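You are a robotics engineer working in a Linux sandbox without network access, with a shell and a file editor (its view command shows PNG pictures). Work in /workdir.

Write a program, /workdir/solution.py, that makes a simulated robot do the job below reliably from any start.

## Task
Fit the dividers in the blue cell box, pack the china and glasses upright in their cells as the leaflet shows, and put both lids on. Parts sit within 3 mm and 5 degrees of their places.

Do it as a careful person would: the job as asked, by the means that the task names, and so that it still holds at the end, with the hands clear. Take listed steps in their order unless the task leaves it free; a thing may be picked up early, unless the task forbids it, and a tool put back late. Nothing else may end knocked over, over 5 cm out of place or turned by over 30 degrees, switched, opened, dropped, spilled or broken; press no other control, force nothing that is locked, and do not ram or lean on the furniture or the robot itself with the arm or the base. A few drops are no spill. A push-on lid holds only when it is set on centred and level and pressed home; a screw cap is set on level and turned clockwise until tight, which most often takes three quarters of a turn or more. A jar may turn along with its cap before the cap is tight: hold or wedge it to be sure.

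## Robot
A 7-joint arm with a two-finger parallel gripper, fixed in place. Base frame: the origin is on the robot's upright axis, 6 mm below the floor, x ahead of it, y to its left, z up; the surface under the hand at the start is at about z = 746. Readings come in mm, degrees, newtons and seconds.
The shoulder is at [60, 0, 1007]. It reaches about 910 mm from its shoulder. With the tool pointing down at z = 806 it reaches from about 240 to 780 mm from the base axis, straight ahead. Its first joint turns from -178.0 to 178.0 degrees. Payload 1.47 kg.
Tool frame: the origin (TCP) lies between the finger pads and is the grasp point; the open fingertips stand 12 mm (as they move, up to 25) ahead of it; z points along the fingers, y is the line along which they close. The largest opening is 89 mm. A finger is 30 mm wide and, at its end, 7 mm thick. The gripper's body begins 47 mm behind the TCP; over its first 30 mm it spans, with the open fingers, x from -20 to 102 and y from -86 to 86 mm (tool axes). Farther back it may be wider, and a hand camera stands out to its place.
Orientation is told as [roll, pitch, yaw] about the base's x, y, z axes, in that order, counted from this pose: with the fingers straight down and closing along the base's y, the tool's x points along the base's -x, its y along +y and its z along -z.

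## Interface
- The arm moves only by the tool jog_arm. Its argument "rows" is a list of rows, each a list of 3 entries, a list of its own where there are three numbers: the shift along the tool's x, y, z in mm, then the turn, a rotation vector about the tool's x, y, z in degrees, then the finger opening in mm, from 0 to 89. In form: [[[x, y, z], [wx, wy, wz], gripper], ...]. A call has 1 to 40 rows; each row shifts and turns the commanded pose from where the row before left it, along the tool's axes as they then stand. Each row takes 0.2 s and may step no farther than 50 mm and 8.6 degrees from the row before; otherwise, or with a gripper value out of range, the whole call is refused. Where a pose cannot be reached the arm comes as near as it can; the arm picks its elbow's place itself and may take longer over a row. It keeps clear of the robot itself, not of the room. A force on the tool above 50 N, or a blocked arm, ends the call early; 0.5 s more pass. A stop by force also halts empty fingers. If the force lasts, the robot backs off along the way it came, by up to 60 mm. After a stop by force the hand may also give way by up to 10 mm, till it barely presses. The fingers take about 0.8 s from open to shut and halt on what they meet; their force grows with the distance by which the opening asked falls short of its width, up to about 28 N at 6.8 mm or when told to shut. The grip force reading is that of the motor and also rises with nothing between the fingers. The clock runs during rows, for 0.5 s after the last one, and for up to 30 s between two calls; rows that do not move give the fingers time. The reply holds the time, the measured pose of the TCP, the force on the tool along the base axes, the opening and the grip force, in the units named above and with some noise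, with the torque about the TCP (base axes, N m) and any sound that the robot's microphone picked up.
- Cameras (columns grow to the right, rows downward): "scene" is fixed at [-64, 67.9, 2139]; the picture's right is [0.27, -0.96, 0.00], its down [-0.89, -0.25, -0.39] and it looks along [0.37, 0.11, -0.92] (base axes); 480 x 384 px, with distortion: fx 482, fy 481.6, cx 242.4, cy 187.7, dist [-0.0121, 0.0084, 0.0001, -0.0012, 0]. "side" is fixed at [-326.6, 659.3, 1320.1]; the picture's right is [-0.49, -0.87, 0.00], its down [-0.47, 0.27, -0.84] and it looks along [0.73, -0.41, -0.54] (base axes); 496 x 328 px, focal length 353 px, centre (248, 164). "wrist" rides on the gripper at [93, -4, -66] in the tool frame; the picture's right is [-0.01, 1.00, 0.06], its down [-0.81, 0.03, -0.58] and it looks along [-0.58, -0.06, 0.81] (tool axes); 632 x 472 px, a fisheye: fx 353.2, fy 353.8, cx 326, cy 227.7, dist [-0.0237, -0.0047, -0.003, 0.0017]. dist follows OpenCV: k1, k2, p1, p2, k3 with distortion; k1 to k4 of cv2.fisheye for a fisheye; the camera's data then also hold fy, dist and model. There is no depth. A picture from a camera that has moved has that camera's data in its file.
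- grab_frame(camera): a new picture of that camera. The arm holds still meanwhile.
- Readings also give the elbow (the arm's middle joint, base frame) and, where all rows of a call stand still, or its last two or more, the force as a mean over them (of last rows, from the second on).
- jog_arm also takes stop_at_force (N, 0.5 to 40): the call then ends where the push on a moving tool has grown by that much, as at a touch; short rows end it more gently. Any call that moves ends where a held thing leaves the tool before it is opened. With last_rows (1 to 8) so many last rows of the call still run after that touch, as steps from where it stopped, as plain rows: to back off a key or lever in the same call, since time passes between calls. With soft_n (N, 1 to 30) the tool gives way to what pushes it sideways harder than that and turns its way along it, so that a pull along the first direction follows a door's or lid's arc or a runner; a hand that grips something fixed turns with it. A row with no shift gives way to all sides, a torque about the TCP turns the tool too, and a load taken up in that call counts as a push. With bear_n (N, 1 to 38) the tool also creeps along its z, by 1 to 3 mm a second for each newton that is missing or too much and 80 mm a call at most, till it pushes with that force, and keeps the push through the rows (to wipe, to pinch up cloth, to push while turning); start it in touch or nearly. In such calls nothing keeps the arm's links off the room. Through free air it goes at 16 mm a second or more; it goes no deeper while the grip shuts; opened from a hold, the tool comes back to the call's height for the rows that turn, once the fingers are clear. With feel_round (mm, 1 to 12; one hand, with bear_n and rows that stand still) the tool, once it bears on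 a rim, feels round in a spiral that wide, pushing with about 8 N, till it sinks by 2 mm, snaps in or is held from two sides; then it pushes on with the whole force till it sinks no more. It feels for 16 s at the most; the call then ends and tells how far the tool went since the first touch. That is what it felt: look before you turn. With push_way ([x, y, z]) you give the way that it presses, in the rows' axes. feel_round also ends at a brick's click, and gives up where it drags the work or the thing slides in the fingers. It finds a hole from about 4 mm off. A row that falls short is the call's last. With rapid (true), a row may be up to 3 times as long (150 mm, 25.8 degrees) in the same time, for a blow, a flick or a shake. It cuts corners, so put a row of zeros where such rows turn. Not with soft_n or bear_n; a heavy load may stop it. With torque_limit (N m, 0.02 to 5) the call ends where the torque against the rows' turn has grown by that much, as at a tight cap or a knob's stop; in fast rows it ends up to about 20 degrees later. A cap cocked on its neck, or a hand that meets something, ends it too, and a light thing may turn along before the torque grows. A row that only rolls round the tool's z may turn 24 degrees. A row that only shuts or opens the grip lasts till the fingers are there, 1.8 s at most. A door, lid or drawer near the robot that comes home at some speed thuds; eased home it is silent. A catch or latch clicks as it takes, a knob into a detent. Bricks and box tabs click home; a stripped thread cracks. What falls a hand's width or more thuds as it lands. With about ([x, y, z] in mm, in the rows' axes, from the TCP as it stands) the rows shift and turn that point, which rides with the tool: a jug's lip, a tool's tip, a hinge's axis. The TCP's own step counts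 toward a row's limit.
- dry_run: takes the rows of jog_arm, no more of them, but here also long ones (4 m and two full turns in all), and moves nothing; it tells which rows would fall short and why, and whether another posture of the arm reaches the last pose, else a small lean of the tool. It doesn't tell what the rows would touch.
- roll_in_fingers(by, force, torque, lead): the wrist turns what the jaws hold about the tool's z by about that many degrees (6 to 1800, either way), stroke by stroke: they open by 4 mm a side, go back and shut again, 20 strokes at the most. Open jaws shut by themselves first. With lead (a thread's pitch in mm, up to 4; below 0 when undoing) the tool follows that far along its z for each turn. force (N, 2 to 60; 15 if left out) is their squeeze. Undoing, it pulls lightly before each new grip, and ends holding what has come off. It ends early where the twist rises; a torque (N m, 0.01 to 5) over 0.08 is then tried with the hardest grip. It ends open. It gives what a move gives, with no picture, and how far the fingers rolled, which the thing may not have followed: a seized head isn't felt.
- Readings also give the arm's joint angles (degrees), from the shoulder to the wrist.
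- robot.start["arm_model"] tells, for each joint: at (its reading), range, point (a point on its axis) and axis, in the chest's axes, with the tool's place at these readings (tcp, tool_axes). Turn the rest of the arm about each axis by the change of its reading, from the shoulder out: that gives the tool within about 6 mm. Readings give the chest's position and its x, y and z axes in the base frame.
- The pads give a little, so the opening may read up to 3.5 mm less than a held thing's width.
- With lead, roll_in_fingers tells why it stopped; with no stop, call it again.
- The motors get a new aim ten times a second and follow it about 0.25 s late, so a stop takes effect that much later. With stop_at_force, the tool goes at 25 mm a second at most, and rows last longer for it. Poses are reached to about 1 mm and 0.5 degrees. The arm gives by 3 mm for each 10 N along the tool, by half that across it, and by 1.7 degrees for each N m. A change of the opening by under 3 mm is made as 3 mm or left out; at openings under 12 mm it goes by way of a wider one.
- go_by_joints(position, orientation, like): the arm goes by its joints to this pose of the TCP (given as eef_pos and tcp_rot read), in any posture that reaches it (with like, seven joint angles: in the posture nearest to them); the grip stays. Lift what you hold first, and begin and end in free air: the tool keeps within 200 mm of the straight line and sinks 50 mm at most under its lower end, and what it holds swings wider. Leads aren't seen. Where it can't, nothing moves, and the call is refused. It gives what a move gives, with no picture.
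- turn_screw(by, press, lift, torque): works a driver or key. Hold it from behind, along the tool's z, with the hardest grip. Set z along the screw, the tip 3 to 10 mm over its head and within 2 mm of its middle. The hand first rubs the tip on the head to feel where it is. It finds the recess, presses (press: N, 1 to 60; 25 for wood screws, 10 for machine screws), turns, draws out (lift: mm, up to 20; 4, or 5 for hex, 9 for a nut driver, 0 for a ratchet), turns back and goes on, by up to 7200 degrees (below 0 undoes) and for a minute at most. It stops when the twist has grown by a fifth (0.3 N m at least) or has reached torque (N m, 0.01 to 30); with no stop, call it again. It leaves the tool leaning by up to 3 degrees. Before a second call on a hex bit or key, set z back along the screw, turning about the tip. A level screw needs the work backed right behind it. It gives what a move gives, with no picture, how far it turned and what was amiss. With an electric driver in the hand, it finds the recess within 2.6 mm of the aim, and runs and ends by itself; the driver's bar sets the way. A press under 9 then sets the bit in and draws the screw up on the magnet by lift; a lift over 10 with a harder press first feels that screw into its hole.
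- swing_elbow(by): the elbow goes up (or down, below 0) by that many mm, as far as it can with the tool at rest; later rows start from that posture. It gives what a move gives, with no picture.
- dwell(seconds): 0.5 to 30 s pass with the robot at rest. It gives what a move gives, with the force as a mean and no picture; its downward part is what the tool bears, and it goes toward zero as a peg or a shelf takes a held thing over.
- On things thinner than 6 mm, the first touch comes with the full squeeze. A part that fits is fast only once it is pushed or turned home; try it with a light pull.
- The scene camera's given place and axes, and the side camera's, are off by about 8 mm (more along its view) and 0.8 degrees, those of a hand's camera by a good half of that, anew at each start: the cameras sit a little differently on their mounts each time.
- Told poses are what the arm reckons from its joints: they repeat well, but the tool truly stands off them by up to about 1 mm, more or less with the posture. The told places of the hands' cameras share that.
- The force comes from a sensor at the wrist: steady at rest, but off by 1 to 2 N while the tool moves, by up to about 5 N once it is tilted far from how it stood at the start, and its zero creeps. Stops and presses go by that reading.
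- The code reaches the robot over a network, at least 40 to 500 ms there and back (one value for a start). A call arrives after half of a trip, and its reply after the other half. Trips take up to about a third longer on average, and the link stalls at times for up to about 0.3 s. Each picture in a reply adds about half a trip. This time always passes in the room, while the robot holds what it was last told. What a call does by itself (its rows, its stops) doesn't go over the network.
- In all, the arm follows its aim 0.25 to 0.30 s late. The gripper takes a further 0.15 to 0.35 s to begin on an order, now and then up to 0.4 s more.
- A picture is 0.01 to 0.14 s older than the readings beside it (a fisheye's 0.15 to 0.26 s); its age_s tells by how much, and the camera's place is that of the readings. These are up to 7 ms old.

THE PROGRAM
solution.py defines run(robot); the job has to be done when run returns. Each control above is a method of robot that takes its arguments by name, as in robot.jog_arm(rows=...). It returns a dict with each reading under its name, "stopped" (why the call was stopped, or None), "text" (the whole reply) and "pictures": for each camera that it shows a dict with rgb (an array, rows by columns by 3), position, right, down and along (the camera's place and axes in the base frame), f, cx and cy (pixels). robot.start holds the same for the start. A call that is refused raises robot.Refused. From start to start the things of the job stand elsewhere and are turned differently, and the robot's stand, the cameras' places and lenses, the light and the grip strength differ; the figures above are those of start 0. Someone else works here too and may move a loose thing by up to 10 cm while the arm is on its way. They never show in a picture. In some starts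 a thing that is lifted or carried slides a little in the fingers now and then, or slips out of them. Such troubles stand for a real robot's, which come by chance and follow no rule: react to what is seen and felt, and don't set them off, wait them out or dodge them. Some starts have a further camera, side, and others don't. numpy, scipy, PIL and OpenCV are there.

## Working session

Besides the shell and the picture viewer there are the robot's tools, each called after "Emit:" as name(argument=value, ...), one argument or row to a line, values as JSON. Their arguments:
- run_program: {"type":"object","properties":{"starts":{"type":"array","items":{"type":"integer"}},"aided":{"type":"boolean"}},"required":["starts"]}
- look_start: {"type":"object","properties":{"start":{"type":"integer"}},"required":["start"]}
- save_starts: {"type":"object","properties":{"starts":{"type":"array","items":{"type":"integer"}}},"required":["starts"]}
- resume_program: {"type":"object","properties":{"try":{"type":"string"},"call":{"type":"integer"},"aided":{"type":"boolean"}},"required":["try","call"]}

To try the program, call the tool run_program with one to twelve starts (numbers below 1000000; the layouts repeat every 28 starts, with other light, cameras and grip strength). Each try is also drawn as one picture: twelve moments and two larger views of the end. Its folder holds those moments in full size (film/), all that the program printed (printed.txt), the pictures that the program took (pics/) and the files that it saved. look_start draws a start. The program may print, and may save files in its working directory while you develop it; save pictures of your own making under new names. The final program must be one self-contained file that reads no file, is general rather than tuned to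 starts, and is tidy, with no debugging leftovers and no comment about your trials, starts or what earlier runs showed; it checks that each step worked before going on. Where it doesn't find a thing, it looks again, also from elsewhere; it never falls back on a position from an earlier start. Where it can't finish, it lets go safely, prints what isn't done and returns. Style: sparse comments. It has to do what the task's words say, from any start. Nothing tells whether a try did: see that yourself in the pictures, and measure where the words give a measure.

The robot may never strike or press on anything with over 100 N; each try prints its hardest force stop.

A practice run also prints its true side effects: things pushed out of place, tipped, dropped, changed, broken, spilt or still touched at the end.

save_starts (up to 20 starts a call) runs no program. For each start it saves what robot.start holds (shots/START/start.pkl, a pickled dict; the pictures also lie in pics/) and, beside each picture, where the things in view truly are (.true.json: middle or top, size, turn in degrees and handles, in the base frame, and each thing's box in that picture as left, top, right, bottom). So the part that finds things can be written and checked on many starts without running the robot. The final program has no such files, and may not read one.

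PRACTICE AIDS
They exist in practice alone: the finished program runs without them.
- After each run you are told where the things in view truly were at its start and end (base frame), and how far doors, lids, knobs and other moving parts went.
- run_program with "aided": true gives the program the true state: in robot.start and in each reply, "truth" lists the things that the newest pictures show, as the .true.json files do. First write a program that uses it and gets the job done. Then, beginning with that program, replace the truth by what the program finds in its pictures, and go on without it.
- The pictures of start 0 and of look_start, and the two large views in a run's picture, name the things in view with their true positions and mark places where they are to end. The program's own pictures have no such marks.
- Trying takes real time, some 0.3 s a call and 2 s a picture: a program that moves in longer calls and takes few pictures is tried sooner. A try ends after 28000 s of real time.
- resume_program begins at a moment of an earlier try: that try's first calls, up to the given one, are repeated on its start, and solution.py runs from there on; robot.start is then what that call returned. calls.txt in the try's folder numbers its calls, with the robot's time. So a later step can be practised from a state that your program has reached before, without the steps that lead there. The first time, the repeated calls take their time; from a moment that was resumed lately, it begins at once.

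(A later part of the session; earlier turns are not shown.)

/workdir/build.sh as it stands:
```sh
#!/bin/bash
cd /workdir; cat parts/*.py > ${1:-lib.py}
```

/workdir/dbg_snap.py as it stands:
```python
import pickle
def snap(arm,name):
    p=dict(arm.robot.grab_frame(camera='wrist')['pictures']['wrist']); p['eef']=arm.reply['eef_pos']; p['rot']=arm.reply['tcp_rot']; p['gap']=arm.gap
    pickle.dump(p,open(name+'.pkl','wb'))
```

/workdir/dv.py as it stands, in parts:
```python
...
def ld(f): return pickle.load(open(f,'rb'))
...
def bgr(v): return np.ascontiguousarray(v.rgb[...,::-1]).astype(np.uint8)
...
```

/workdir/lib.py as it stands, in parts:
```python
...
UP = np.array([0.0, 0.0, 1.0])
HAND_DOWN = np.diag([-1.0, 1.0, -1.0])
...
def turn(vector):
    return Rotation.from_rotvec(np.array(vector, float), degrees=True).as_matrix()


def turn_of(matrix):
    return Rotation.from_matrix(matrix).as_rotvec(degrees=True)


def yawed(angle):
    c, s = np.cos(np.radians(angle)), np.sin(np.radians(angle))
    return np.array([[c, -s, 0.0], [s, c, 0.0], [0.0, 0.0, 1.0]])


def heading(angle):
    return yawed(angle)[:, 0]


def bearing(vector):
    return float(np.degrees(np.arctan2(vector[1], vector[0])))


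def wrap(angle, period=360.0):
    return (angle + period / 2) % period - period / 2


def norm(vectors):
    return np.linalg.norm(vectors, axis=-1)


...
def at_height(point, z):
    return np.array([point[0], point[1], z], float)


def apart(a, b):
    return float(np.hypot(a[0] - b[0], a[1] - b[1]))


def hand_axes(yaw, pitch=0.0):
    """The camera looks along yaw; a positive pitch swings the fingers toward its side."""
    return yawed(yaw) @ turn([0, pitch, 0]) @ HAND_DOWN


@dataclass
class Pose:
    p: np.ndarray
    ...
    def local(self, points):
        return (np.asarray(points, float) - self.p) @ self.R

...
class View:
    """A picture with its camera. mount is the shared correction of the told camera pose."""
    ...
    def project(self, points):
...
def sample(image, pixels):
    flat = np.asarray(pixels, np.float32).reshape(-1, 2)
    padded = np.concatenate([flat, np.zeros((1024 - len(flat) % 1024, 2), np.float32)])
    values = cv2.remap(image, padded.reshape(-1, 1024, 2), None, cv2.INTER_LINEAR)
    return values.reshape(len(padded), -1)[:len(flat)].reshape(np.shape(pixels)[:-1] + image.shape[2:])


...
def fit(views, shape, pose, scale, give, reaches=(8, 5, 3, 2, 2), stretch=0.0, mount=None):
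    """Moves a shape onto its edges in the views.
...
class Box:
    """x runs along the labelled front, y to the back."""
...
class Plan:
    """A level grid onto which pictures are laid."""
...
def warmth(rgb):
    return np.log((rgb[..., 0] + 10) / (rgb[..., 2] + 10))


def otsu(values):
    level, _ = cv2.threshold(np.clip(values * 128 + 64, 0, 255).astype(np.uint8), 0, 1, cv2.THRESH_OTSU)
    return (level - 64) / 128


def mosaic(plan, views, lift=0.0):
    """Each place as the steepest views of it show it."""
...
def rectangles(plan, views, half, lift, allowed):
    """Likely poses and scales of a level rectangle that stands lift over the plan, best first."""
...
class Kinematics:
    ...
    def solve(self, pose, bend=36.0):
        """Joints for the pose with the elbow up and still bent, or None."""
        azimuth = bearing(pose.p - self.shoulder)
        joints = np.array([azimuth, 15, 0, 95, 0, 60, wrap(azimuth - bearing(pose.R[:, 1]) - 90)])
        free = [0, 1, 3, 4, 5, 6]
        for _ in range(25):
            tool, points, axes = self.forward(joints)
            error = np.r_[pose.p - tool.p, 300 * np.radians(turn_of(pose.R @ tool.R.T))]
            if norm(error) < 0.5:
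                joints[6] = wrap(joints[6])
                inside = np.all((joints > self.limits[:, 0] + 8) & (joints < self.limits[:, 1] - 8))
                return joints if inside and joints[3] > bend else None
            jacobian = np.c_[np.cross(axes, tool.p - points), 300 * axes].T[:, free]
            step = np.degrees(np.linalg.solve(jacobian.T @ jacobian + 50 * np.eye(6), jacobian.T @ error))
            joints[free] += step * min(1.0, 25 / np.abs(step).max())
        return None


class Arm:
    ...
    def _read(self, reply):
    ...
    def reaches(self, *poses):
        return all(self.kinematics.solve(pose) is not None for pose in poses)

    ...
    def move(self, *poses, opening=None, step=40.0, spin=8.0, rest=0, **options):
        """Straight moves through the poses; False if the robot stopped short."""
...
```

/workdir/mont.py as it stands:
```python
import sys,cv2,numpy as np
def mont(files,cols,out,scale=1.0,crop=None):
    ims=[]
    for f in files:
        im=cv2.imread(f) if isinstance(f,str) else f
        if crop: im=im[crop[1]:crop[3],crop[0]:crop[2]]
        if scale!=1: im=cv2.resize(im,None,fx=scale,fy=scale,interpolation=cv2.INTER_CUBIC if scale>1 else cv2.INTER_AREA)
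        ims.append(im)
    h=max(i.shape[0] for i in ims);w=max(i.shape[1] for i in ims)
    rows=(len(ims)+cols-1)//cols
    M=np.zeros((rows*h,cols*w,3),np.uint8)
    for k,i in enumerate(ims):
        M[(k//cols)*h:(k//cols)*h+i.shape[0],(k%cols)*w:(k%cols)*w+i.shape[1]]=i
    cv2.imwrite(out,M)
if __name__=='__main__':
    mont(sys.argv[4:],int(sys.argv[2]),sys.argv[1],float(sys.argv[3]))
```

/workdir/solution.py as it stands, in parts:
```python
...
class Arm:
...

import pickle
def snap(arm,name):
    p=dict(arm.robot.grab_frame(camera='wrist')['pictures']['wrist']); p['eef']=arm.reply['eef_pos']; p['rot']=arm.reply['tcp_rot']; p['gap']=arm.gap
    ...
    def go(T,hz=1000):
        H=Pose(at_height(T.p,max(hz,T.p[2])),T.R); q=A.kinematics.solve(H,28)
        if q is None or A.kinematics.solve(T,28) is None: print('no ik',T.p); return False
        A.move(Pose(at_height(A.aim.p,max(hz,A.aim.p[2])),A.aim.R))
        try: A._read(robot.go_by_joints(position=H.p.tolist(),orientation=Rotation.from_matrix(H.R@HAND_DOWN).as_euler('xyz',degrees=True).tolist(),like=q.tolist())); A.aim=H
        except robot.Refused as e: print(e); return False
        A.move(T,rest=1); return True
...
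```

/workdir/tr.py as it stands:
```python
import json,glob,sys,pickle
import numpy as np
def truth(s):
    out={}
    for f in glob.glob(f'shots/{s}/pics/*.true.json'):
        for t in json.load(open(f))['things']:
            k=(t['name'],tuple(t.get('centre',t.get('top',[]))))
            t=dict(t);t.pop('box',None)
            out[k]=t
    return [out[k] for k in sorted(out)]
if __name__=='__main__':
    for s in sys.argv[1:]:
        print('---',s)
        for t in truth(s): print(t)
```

View /workdir/start0/pics/000_side.png

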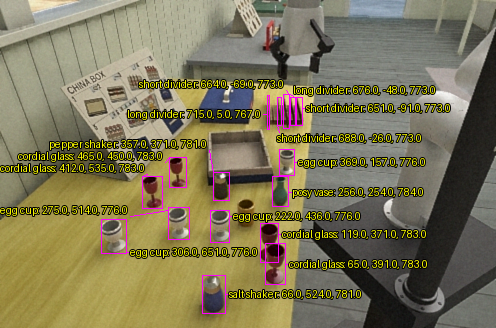

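```bash
cd /workdir && python3 tr.py 0 | cut -c1-250; ls runs/007_start0 runs/007_start0/pics v | head -120; cat runs/007_start0/printed.txt | tail -40 | cut -c1-400
```

```text
--- 0
{'name': 'cordial glass', 'centre': [65.0, 391.0, 783.0], 'size': [39.0, 39.0, 74.0], 'yaw': 171.0, 'tilt': 0, 'foot_top_z': [746.0, 820.0]}
{'name': 'cordial glass', 'centre': [119.0, 371.0, 783.0], 'size': [39.0, 39.0, 74.0], 'yaw': 140.0, 'tilt': 0, 'foot_top_z': [746.0, 820.0]}
{'name': 'cordial glass', 'centre': [412.0, 535.0, 783.0], 'size': [39.0, 39.0, 74.0], 'yaw': 15.0, 'tilt': 0, 'foot_top_z': [746.0, 820.0]}
{'name': 'cordial glass', 'centre': [465.0, 450.0, 783.0], 'size': [39.0, 39.0, 74.0], 'yaw': -88.0, 'tilt': 0, 'foot_top_z': [746.0, 820.0]}
{'name': 'egg cup', 'centre': [222.0, 436.0, 776.0], 'size': [40.0, 40.0, 61.0], 'yaw': -40.0, 'tilt': 0, 'foot_top_z': [746.0, 807.0]}
{'name': 'egg cup', 'centre': [275.0, 514.0, 776.0], 'size': [40.0, 40.0, 61.0], 'yaw': 153.0, 'tilt': 0, 'foot_top_z': [746.0, 807.0]}
{'name': 'egg cup', 'centre': [306.0, 651.0, 776.0], 'size': [40.0, 40.0, 61.0], 'yaw': 26.0, 'tilt': 0, 'foot_top_z': [746.0, 807.0]}
{'name': 'egg cup', 'centre': [369.0, 157.0, 776.0], 'size': [40.0, 40.0, 61.0], 'yaw': 105.0, 'tilt': 0, 'foot_top_z': [746.0, 807.0]}
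{'name': 'long divider', 'centre': [676.0, -48.0, 773.0], 'size': [220.0, 4.0, 42.0], 'yaw': 150.0, 'tilt': 0, 'foot_top_z': [752.0, 794.0]}
{'name': 'long divider', 'centre': [715.0, 5.0, 767.0], 'size': [220.0, 4.0, 42.0], 'yaw': 147.0, 'tilt': 0, 'foot_top_z': [746.0, 788.0]}
{'name': 'pepper shaker', 'centre': [357.0, 371.0, 781.0], 'size': [40.0, 40.0, 70.0], 'yaw': -38.0, 'tilt': 0, 'foot_top_z': [746.0, 816.0]}
{'name': 'posy vase', 'centre': [256.0, 254.0, 784.0], 'size': [40.0, 40.0, 75.0], 'yaw': -122.0, 'tilt': 0, 'foot_top_z': [746.0, 821.0]}
{'name': 'salt shaker', 'centre': [66.0, 524.0, 781.0], 'size': [40.0, 40.0, 70.0], 'yaw': -124.0, 'tilt': 0, 'foot_top_z': [746.0, 816.0]}
{'name': 'short divider', 'centre': [651.0, -91.0, 773.0], 'size': [166.0, 4.0, 42.0], 'yaw': 150.0, 'tilt': 0, 'foot_top_z': [752.0, 794.0]}
{'name': 'short divider', 'centre': [664.0, -69.0, 773.0], 'size': [166.0, 4.0, 42.0], 'yaw': 150.0, 'tilt': 0, 'foot_top_z': [752.0, 794.0]}
{'name': 'short divider', 'centre': [688.0, -26.0, 773.0], 'size': [166.0, 4.0, 42.0], 'yaw': 150.0, 'tilt': 0, 'foot_top_z': [752.0, 794.0]}
runs/007_start0:
calls.txt
cap.pkl
egg.pkl
film
film.png
glass.pkl
leaf.pkl
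lid1.pkl
lid2.pkl
pics
pot.pkl
printed.txt
salt.pkl
solution.py
vase.pkl

runs/007_start0/pics:
000_scene.json
000_scene.png
000_side.json
000_side.png
000_wrist.json
000_wrist.png
005_wrist.json
005_wrist.png
010_wrist.json
010_wrist.png
015_wrist.json
015_wrist.png
020_wrist.json
020_wrist.png
025_wrist.json
025_wrist.png
031_wrist.json
031_wrist.png
036_wrist.json
036_wrist.png
041_wrist.json
041_wrist.png
046_wrist.json
046_wrist.png

v:
m1.png
m2.png
m3.png
x0.pkl
[30, 0, 0] [ 0.4 -0.2 -0.3] [0.13 0.06 0.  ] [ 0.3  0.2 -0.3]
[-30, 0, 0] [ 1.5 -0.3  0.4] [ 0.19 -0.07 -0.1 ] [ 0.6 -0.2 -0.1]
[0, 30, 0] [ 0.1  0.  -0.3] [0.13 0.06 0.  ] [-0.1  0.4 -0.4]
[0, -30, 0] [0.4 0.1 0.7] [0.22 0.03 0.  ] [ 0.1  0.3 -0.2]
[0, 0, 30] [-0.5  0.2 -0.4] [0.13 0.06 0.  ] [ 0.1  0.3 -0.1]
[0, 0, -30] [0.4 0.  0.3] [0.22 0.03 0.  ] [-0.2  0.1  0.3]
[0.3, 0, 0] [-0.3 -0.3 -0.8] [0.13 0.06 0.  ] [ 0.1  0.  -0.1]
[0.3, 0, 0] [-0.6 -0.3 -0.8] [0.13 0.06 0.  ] [-0.1  0.1 -0.1]
[0.3, 0, 0] [ 0.3 -0.3 -0.7] [0.13 0.06 0.  ] [0.1 0.1 0. ]
[-0.3, 0, 0] [ 0.4 -0.2 -0.7] [0.13 0.06 0.  ] [ 0.1  0.1 -0.2]
[-0.3, 0, 0] [-0.6 -0.5 -0.6] [0.13 0.06 0.  ] [-0.2  0.4 -0.2]
[-0.3, 0, 0] [-0.1 -0.5 -0.7] [0.13 0.06 0.  ] [ 0.1  0.5 -0.4]
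[0, 0, 0.5] [-0.1 -0.5  0. ] [0.13 0.06 0.  ] [ 0.   0.2 -0.3]
[0, 0, 0.5] [-0.1 -0.5 -0.7] [0.13 0.06 0.  ] [ 0.1  0.  -0.4]
rest [-0.1 -0.5 -0.7] [0.13 0.06 0.  ] [-0.04  0.18 -0.38]
20 [-0.6  0.  -0.8] [ 0.27  0.17 -0.1 ] [ 0.1  0.  -0.7]
-20 [ 0.  -0.7 -0.4] [0.16 0.15 0.1 ] [ 0.1  0.  -0.1]
0.2 [-0.1 -0.7 -0.4] [0.16 0.15 0.2 ] [ 0.1  0.2 -0.2]
0.2 [-0.2 -0.7 -0.4] [ 0.16  0.15 -0.1 ] [ 0.2 -0.1 -0.4]
-0.2 [-0.1 -0.7 -0.4] [ 0.16  0.15 -0.3 ] [ 0.  -0.1 -0.4]
-0.2 [ 0.  -0.7 -0.4] [0.16 0.15 0.  ] [-0.3 -0.1 -0.4]
t: 121.1
eef_pos: [180.0, 610.0, 758.5]
tcp_rot: [0.0, 0.0, -110.0]
force: [-0.1, 0.3, 0.1]
wrist_torque: [-0.05, 0.0, 0.01]
finger_gap: 88.7
grip_force: 0.0
joint angles: [76.5, 44.1, 3.0, 88.7, -2.8, 47.2, 10.5]
elbow: [114.1, 235.0, 1180.9]
joints allow a turn about the tool's z of: [180.0, -210.0]
chest position: [0.1, -0.0, 1007.0]
chest axes: [[1.0, 0.0, 0.0], [0.0, 1.0, 0.0], [0.0, 0.0, 1.0]]
stopped in row 13: the force on the tool changed by as much as was asked; the commanded pose now lies on the row's line, as far along as the tool got
gap 89 758.5 0.1 758.6 -0.1 769.0
gap 60 767.5 0.1 767.5 -0.08 777.4
gap 44 770.1 0.3 770.1 -0.12 780.0
gap 30 771.4 0.1 771.4 -0.13 781.0
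gap 14 771.4 0.2 771.4 -0.19 781.4
gap 0 770.7 0.3 770.7 -0.33 780.6
```

```bash
cd /workdir && python3 - <<'E'
import re
p='parts/00_head.py'; s=open(p).read()
s=s.replace('''@dataclass
class Pose:''','''def hand_yaw(pose):
    return bearing(pose.R[:, 1]) - 90


@dataclass
class Pose:''')
open(p,'w').write(s)
p='parts/50_arm.py'; s=open(p).read()
s=s.rstrip('\n')+'''

    def polar(self, pose):
        azimuth, yaw = bearing(pose.p - self.shoulder), hand_yaw(pose)
        return np.r_[apart(pose.p, self.shoulder), azimuth, pose.p[2], (yaw - azimuth) % 360,
                     turn_of(yawed(-yaw) @ pose.R @ HAND_DOWN)]

    def swing(self, start, end):
        """Poses from start to end round the shoulder, the wrist turning the way that its stops allow."""
        a, b = self.polar(start), self.polar(end)
        change = b - a
        way = norm([change[0], np.radians(change[1]) * max(a[0], b[0]), change[2]])
        count = int(max(way / 39, (abs(change[1] + change[3]) + norm(change[4:])) / 7.9)) + 1
        return [Pose(at_height(self.shoulder + radius * heading(azimuth), z),
                     yawed(azimuth + twist) @ turn(lean) @ HAND_DOWN)
                for radius, azimuth, z, twist, *lean in np.linspace(a, b, count + 1)[1:]]

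    def unfold(self, pose):
        """Goes to the pose by the joints, ending with the elbow up."""
        angles = Rotation.from_matrix(pose.R @ HAND_DOWN).as_euler("xyz", degrees=True)
        self._read(self.robot.go_by_joints(position=pose.p.tolist(), orientation=angles.tolist(),
                                           like=self.kinematics.solve(pose).tolist()))
        self.aim = self.pose

    def eye_on(self, target, twist, pitch, distance):
        """The hand's pose that has the target in the free middle of the picture."""
        R = hand_axes(bearing(target - self.shoulder) + twist, pitch)
        return Pose(target - R @ (self.camera.p + turn([0, -21, 0]) @ UP * distance), R)


'''
open(p,'w').write(s)
E
./build.sh
cat lib.py dbg_snap.py > solution.py
cat >> solution.py <<'E'

def table_span(picture, shoulder, level):
    view = View(picture)
    azimuths = np.arange(-170, 171, 2.0)
    points = np.array([[at_height(shoulder + r * heading(a), level) for a in azimuths] for r in range(400, 900, 20)])
    warm = warmth(cv2.GaussianBlur(view.rgb, (0, 0), 1))
    wooden = azimuths[np.sum(sample(warm, view.project(points)) > otsu(warm), 0) >= 3]
    return wooden.min(), wooden.max()

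def run(robot):
    arm = Arm(robot)
    pickle.dump(robot.start, open('start.pkl', 'wb'))
    def look(name):
        p=dict(robot.grab_frame(camera='wrist')['pictures']['wrist']); p['eef']=arm.reply['eef_pos']; p['rot']=arm.reply['tcp_rot']; p['gap']=arm.gap; p['q']=arm.joints
        pickle.dump(p,open(name+'.pkl','wb'))
        return View(p, arm.mount, arm.pose, arm.gap)
    first, last = table_span(robot.start['pictures']['scene'], arm.shoulder, 740)
    arm.move(Pose(at_height(arm.pose.p, 1100), arm.pose.R))
    views = []
    for i, azimuth in enumerate(np.linspace(first + 12, last - 12, 7)):
        pose = arm.eye_on(at_height(arm.shoulder + 570 * heading(azimuth), 740), 270, 19, 430)
        if i == 0: arm.unfold(pose)
        arm.move(*arm.swing(arm.aim, pose), rest=1)
        views.append(look(f's{i}'))
    middle = (first + last) / 2
    plan = Plan(at_height(arm.shoulder + 620 * heading(middle), 740), (520, 850), 4, middle)
    M, ok = mosaic(plan, views); w = warmth(M)
    fits = []
    for pose, s in rectangles(plan, views, (110, 83), 48, ok & (w > np.percentile(w[ok], 10))):
        near = sorted(views, key=lambda v: apart(v.pose.p, pose.p))[:3]
        fits.append(fit(near, Box(), pose, s, [20, 20, 15, 0, 0, 5], (10, 8, 6, 4, 3, 2), 0.06))
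    box = max(fits, key=lambda f: f.quality * f.seen)
    pickle.dump((box.pose.p, box.pose.R, box.scale), open('box.pkl', 'wb'))
    target = box.pose([0, 0, 40])
    for i, (twist, pitch, distance) in enumerate([(290, 40, 300), (250, 0, 240), (180, 0, 330), (180, 35, 240), (110, 0, 240), (70, 40, 300)]):
        pose = arm.eye_on(target, twist, pitch, distance)
        if not arm.reaches(pose): print('skip', i); continue
        if not arm.move(*arm.swing(arm.aim, pose), rest=1): print('short', i)
        look(f'c{i}')
    for i, azimuth in enumerate(np.linspace(last - 20, first + 20, 5)):
        pose = arm.eye_on(at_height(arm.shoulder + 700 * heading(azimuth), 740), 180, 55, 430)
        if not arm.move(*arm.swing(arm.aim, pose), rest=1): print('short o', i)
        look(f'o{i}')
    print([round(f.quality, 2) for f in fits], arm.joints.round())
E
```

```text
(no output)
```

Emit:
run_program(
  starts=[0],
)

```text
start 0: the program ran to its end; ended at 71 s after 38 calls; force stops 0; side effects: none; picture: runs/008_start0/film.png
truly, at the start (base frame, mm): long divider middle [715.0, 5.0, 767.0], turned 147.0 degrees; long divider middle [676.0, -48.0, 773.0], turned 150.0 degrees; short divider middle [688.0, -26.0, 773.0], turned 150.0 degrees; short divider middle [664.0, -69.0, 773.0], turned 150.0 degrees; short divider middle [651.0, -91.0, 773.0], turned 150.0 degrees; cordial glass middle [65.0, 391.0, 783.0], turned 171.0 degrees; cordial glass middle [412.0, 535.0, 783.0], turned 15.0 degrees; cordial glass middle [465.0, 450.0, 783.0], turned -88.0 degrees; cordial glass middle [119.0, 371.0, 783.0], turned 140.0 degrees; egg cup middle [275.0, 514.0, 776.0], turned 153.0 degrees; egg cup middle [369.0, 157.0, 776.0], turned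 105.0 degrees; egg cup middle [222.0, 436.0, 776.0], turned -40.0 degrees; egg cup middle [306.0, 651.0, 776.0], turned 26.0 degrees; salt shaker middle [66.0, 524.0, 781.0], turned -124.0 degrees; pepper shaker middle [357.0, 371.0, 781.0], turned -38.0 degrees; posy vase middle [256.0, 254.0, 784.0], turned -122.0 degrees
truly, at the end (base frame, mm): long divider middle [715.0, 5.0, 767.0], turned 147.0 degrees; long divider middle [676.0, -48.0, 773.0], turned 150.0 degrees; short divider middle [688.0, -26.0, 773.0], turned 150.0 degrees; short divider middle [664.0, -69.0, 773.0], turned 150.0 degrees; short divider middle [651.0, -91.0, 773.0], turned 150.0 degrees; cordial glass middle [65.0, 391.0, 783.0], turned 171.0 degrees; cordial glass middle [412.0, 535.0, 783.0], turned 15.0 degrees; cordial glass middle [465.0, 450.0, 783.0], turned -88.0 degrees; cordial glass middle [119.0, 371.0, 783.0], turned 140.0 degrees; egg cup middle [275.0, 514.0, 776.0], turned 153.0 degrees; egg cup middle [369.0, 157.0, 776.0], turned 105.0 degrees; egg cup middle [222.0, 436.0, 776.0], turned -40.0 degrees; egg cup middle [306.0, 651.0, 776.0], turned 26.0 degrees; salt shaker middle [66.0, 524.0, 781.0], turned -124.0 degrees; pepper shaker middle [357.0, 371.0, 781.0], turned -38.0 degrees; posy vase middle [256.0, 254.0, 784.0], turned -122.0 degrees
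[0.87, 0.13, 0.31, 0.19] [-52. -21.  34. 159. -51. -28.  47.]
```

```bash
cd /workdir && cat > t5.py <<'E'
from dv import *
r=sys.argv[1]
fs=sorted(glob.glob(r+'/c[0-9].pkl'))+sorted(glob.glob(r+'/o[0-9].pkl'))
mont([bgr(view(f)) for f in fs],4,'v/m1.png',0.75)
for f in fs: p=ld(f); print(f,p['eef'],p['rot'],p['q'])
E
python3 t5.py runs/008_start0
```

```text
runs/008_start0/c0.pkl [584.9, 178.3, 953.6] [0.1, 39.7, -39.0] [  -6.7   43.1   22.    64.2   15.8  100.3 -128.5]
runs/008_start0/c1.pkl [489.1, 250.3, 937.5] [0.4, -0.1, -79.1] [  9.9   7.   21.3 114.2  -3.2  59.  -68.2]
runs/008_start0/c2.pkl [509.1, 266.3, 1021.7] [0.2, 0.1, -149.2] [14.6  8.9 17.5 97.6 -3.  73.9  2. ]
runs/008_start0/c3.pkl [404.2, 203.0, 904.9] [-0.1, 35.0, -149.0] [ 27.3 -22.9   8.6 166.8  21.9   1.1 -16.5]
runs/008_start0/c4.pkl [477.9, 256.7, 937.5] [-0.1, 0.0, 140.8] [-21.6   9.5  55.7 115.2  -9.1  59.6  77.5]
runs/008_start0/c5.pkl [457.1, 379.3, 952.3] [-0.1, 40.2, 100.7] [ 36.7  45.9  35.5  62.6 -47.2 112.5 145.4]
runs/008_start0/o0.pkl [144.9, 454.4, 981.7] [0.5, 54.9, -99.6] [ -1.2 -32.8  57.9 154.3 -65.1 -41.6  67.9]
runs/008_start0/o1.pkl [298.4, 396.1, 981.6] [-0.1, 55.1, -120.7] [-15.2 -28.5  53.4 155.5 -62.4 -37.4  63. ]
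runs/008_start0/o2.pkl [421.3, 288.2, 982.3] [-0.2, 55.1, -141.4] [-27.5 -25.2  47.1 156.7 -59.3 -33.3  58.1]
runs/008_start0/o3.pkl [498.5, 143.8, 982.5] [0.0, 55.2, -161.7] [-39.  -22.6  40.  158.  -55.  -29.8  52.2]
runs/008_start0/o4.pkl [519.8, -18.3, 982.6] [-0.2, 55.2, 177.8] [-52.3 -21.   34.  159.1 -51.3 -28.   47.3]
```

View /workdir/v/m1.png

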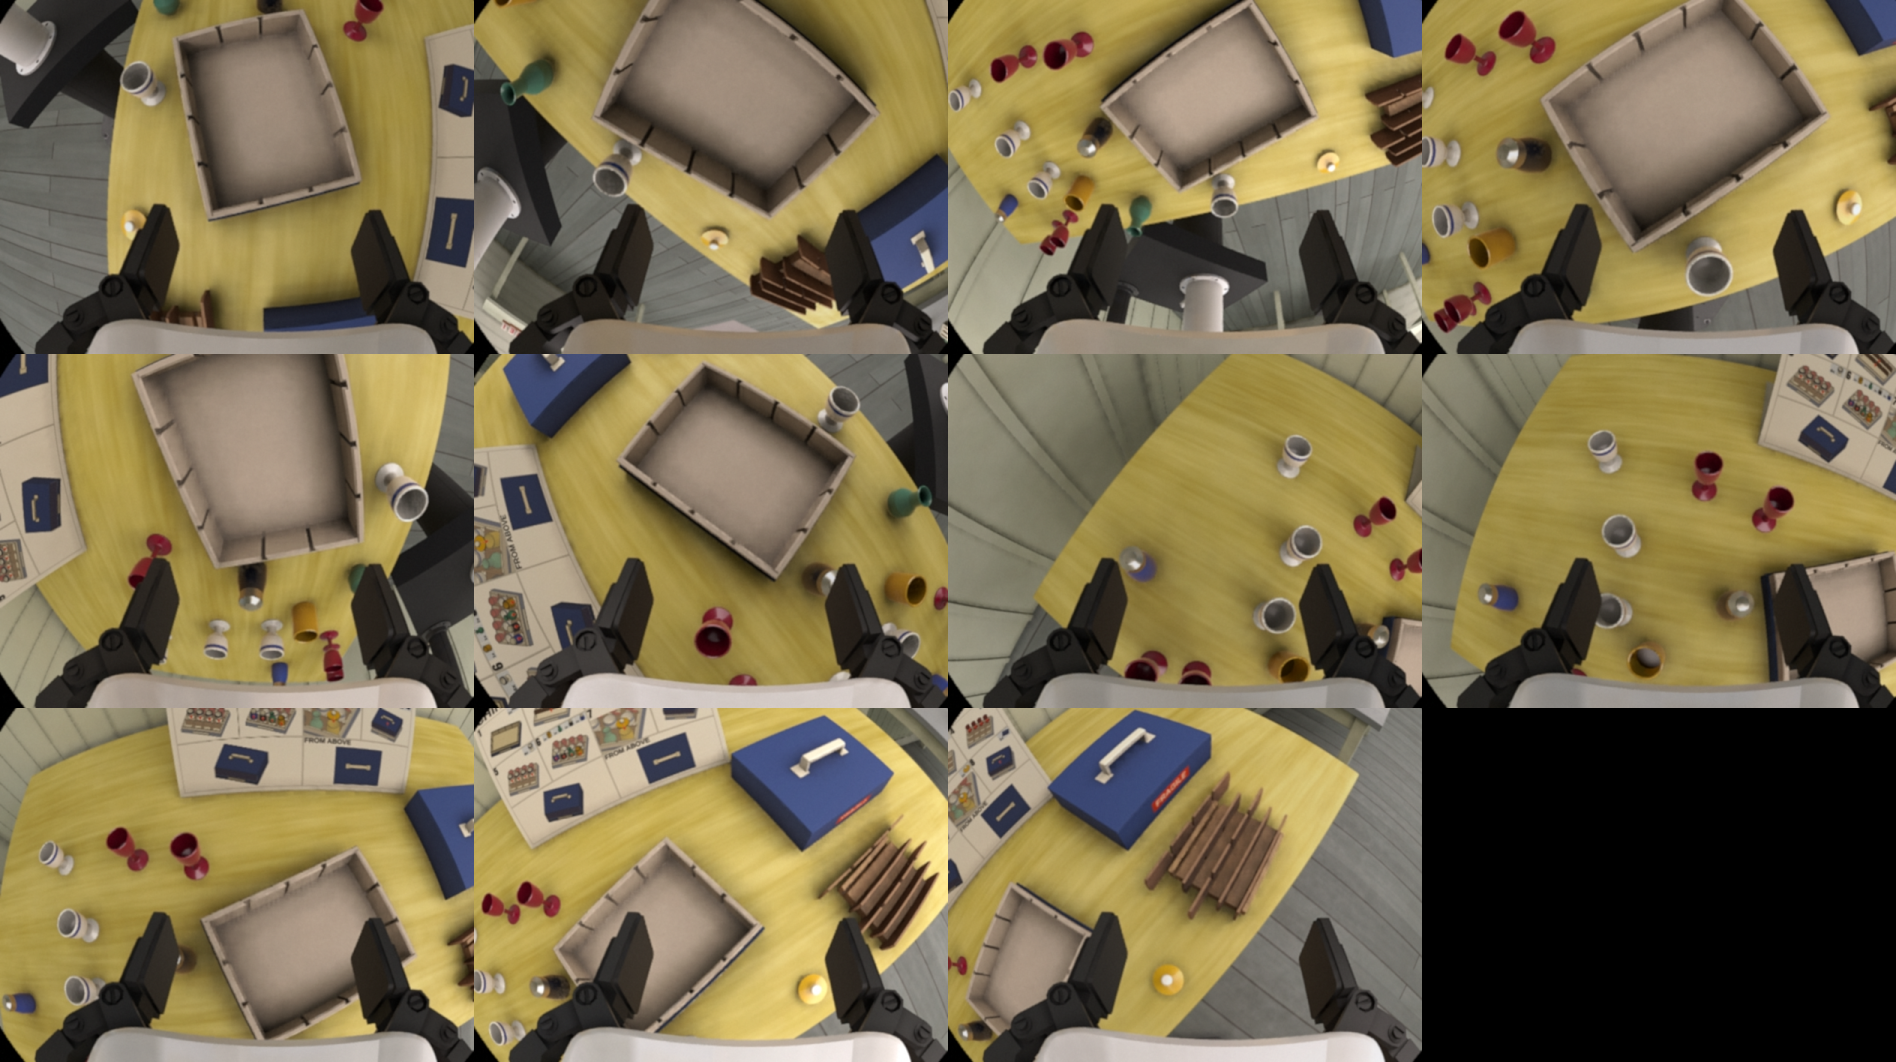

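```bash
cd /workdir && sed -i 's/turn(\[0, -21, 0\]) @ UP \* distance/turn([0, -23, 0]) @ UP * distance/; s/return joints if inside and joints\[3\] > bend else None/return joints if inside and bend < joints[3] < 165 else None/' parts/50_arm.py && ./build.sh && python3 - <<'E'
s=open('solution.py').read()
tail=s[s.index('def table_span'):]
a=tail.index("    for i, (twist, pitch, distance) in enumerate(")
tail=tail[:a]+'''    def go(pose,name):
        if not arm.reaches(pose): print('skip', name); return
        if not arm.move(*arm.swing(arm.aim, pose), rest=1): print('short', name)
        if abs(arm.joints[2])>30: arm.unfold(pose); arm.move(pose,rest=1)
        look(name)
    for i, (twist, pitch, distance) in enumerate([(290, 40, 300), (245, 0, 260), (180, 0, 330), (180, 20, 250), (115, 0, 260), (70, 40, 300)]):
        go(arm.eye_on(target, twist, pitch, distance),f'c{i}')
    B=box.pose
    if B.local(arm.shoulder)[1]>0: B=Pose(B.p,B.R@yawed(180))
    target=B([0,-60,20]); az=bearing(target-arm.shoulder)
    tw=wrap(B.yaw+90-az); tw=np.sign(tw)*max(abs(tw),50)
    go(arm.eye_on(target,tw%360,-15,300),'f0')
    az=bearing(B.p-arm.shoulder)
    go(arm.eye_on(B([0,0,40]),180,10,330),'c6')
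    go(arm.eye_on(at_height(arm.shoulder+850*heading(az),B.p[2]+140),180,73,340),'l0')
'''
tail=tail.replace('270, 19, 430','270, 21, 430')
open('solution.py','w').write(open('lib.py').read()+'import pickle\n'+tail)
E
```

```text
(no output)
```

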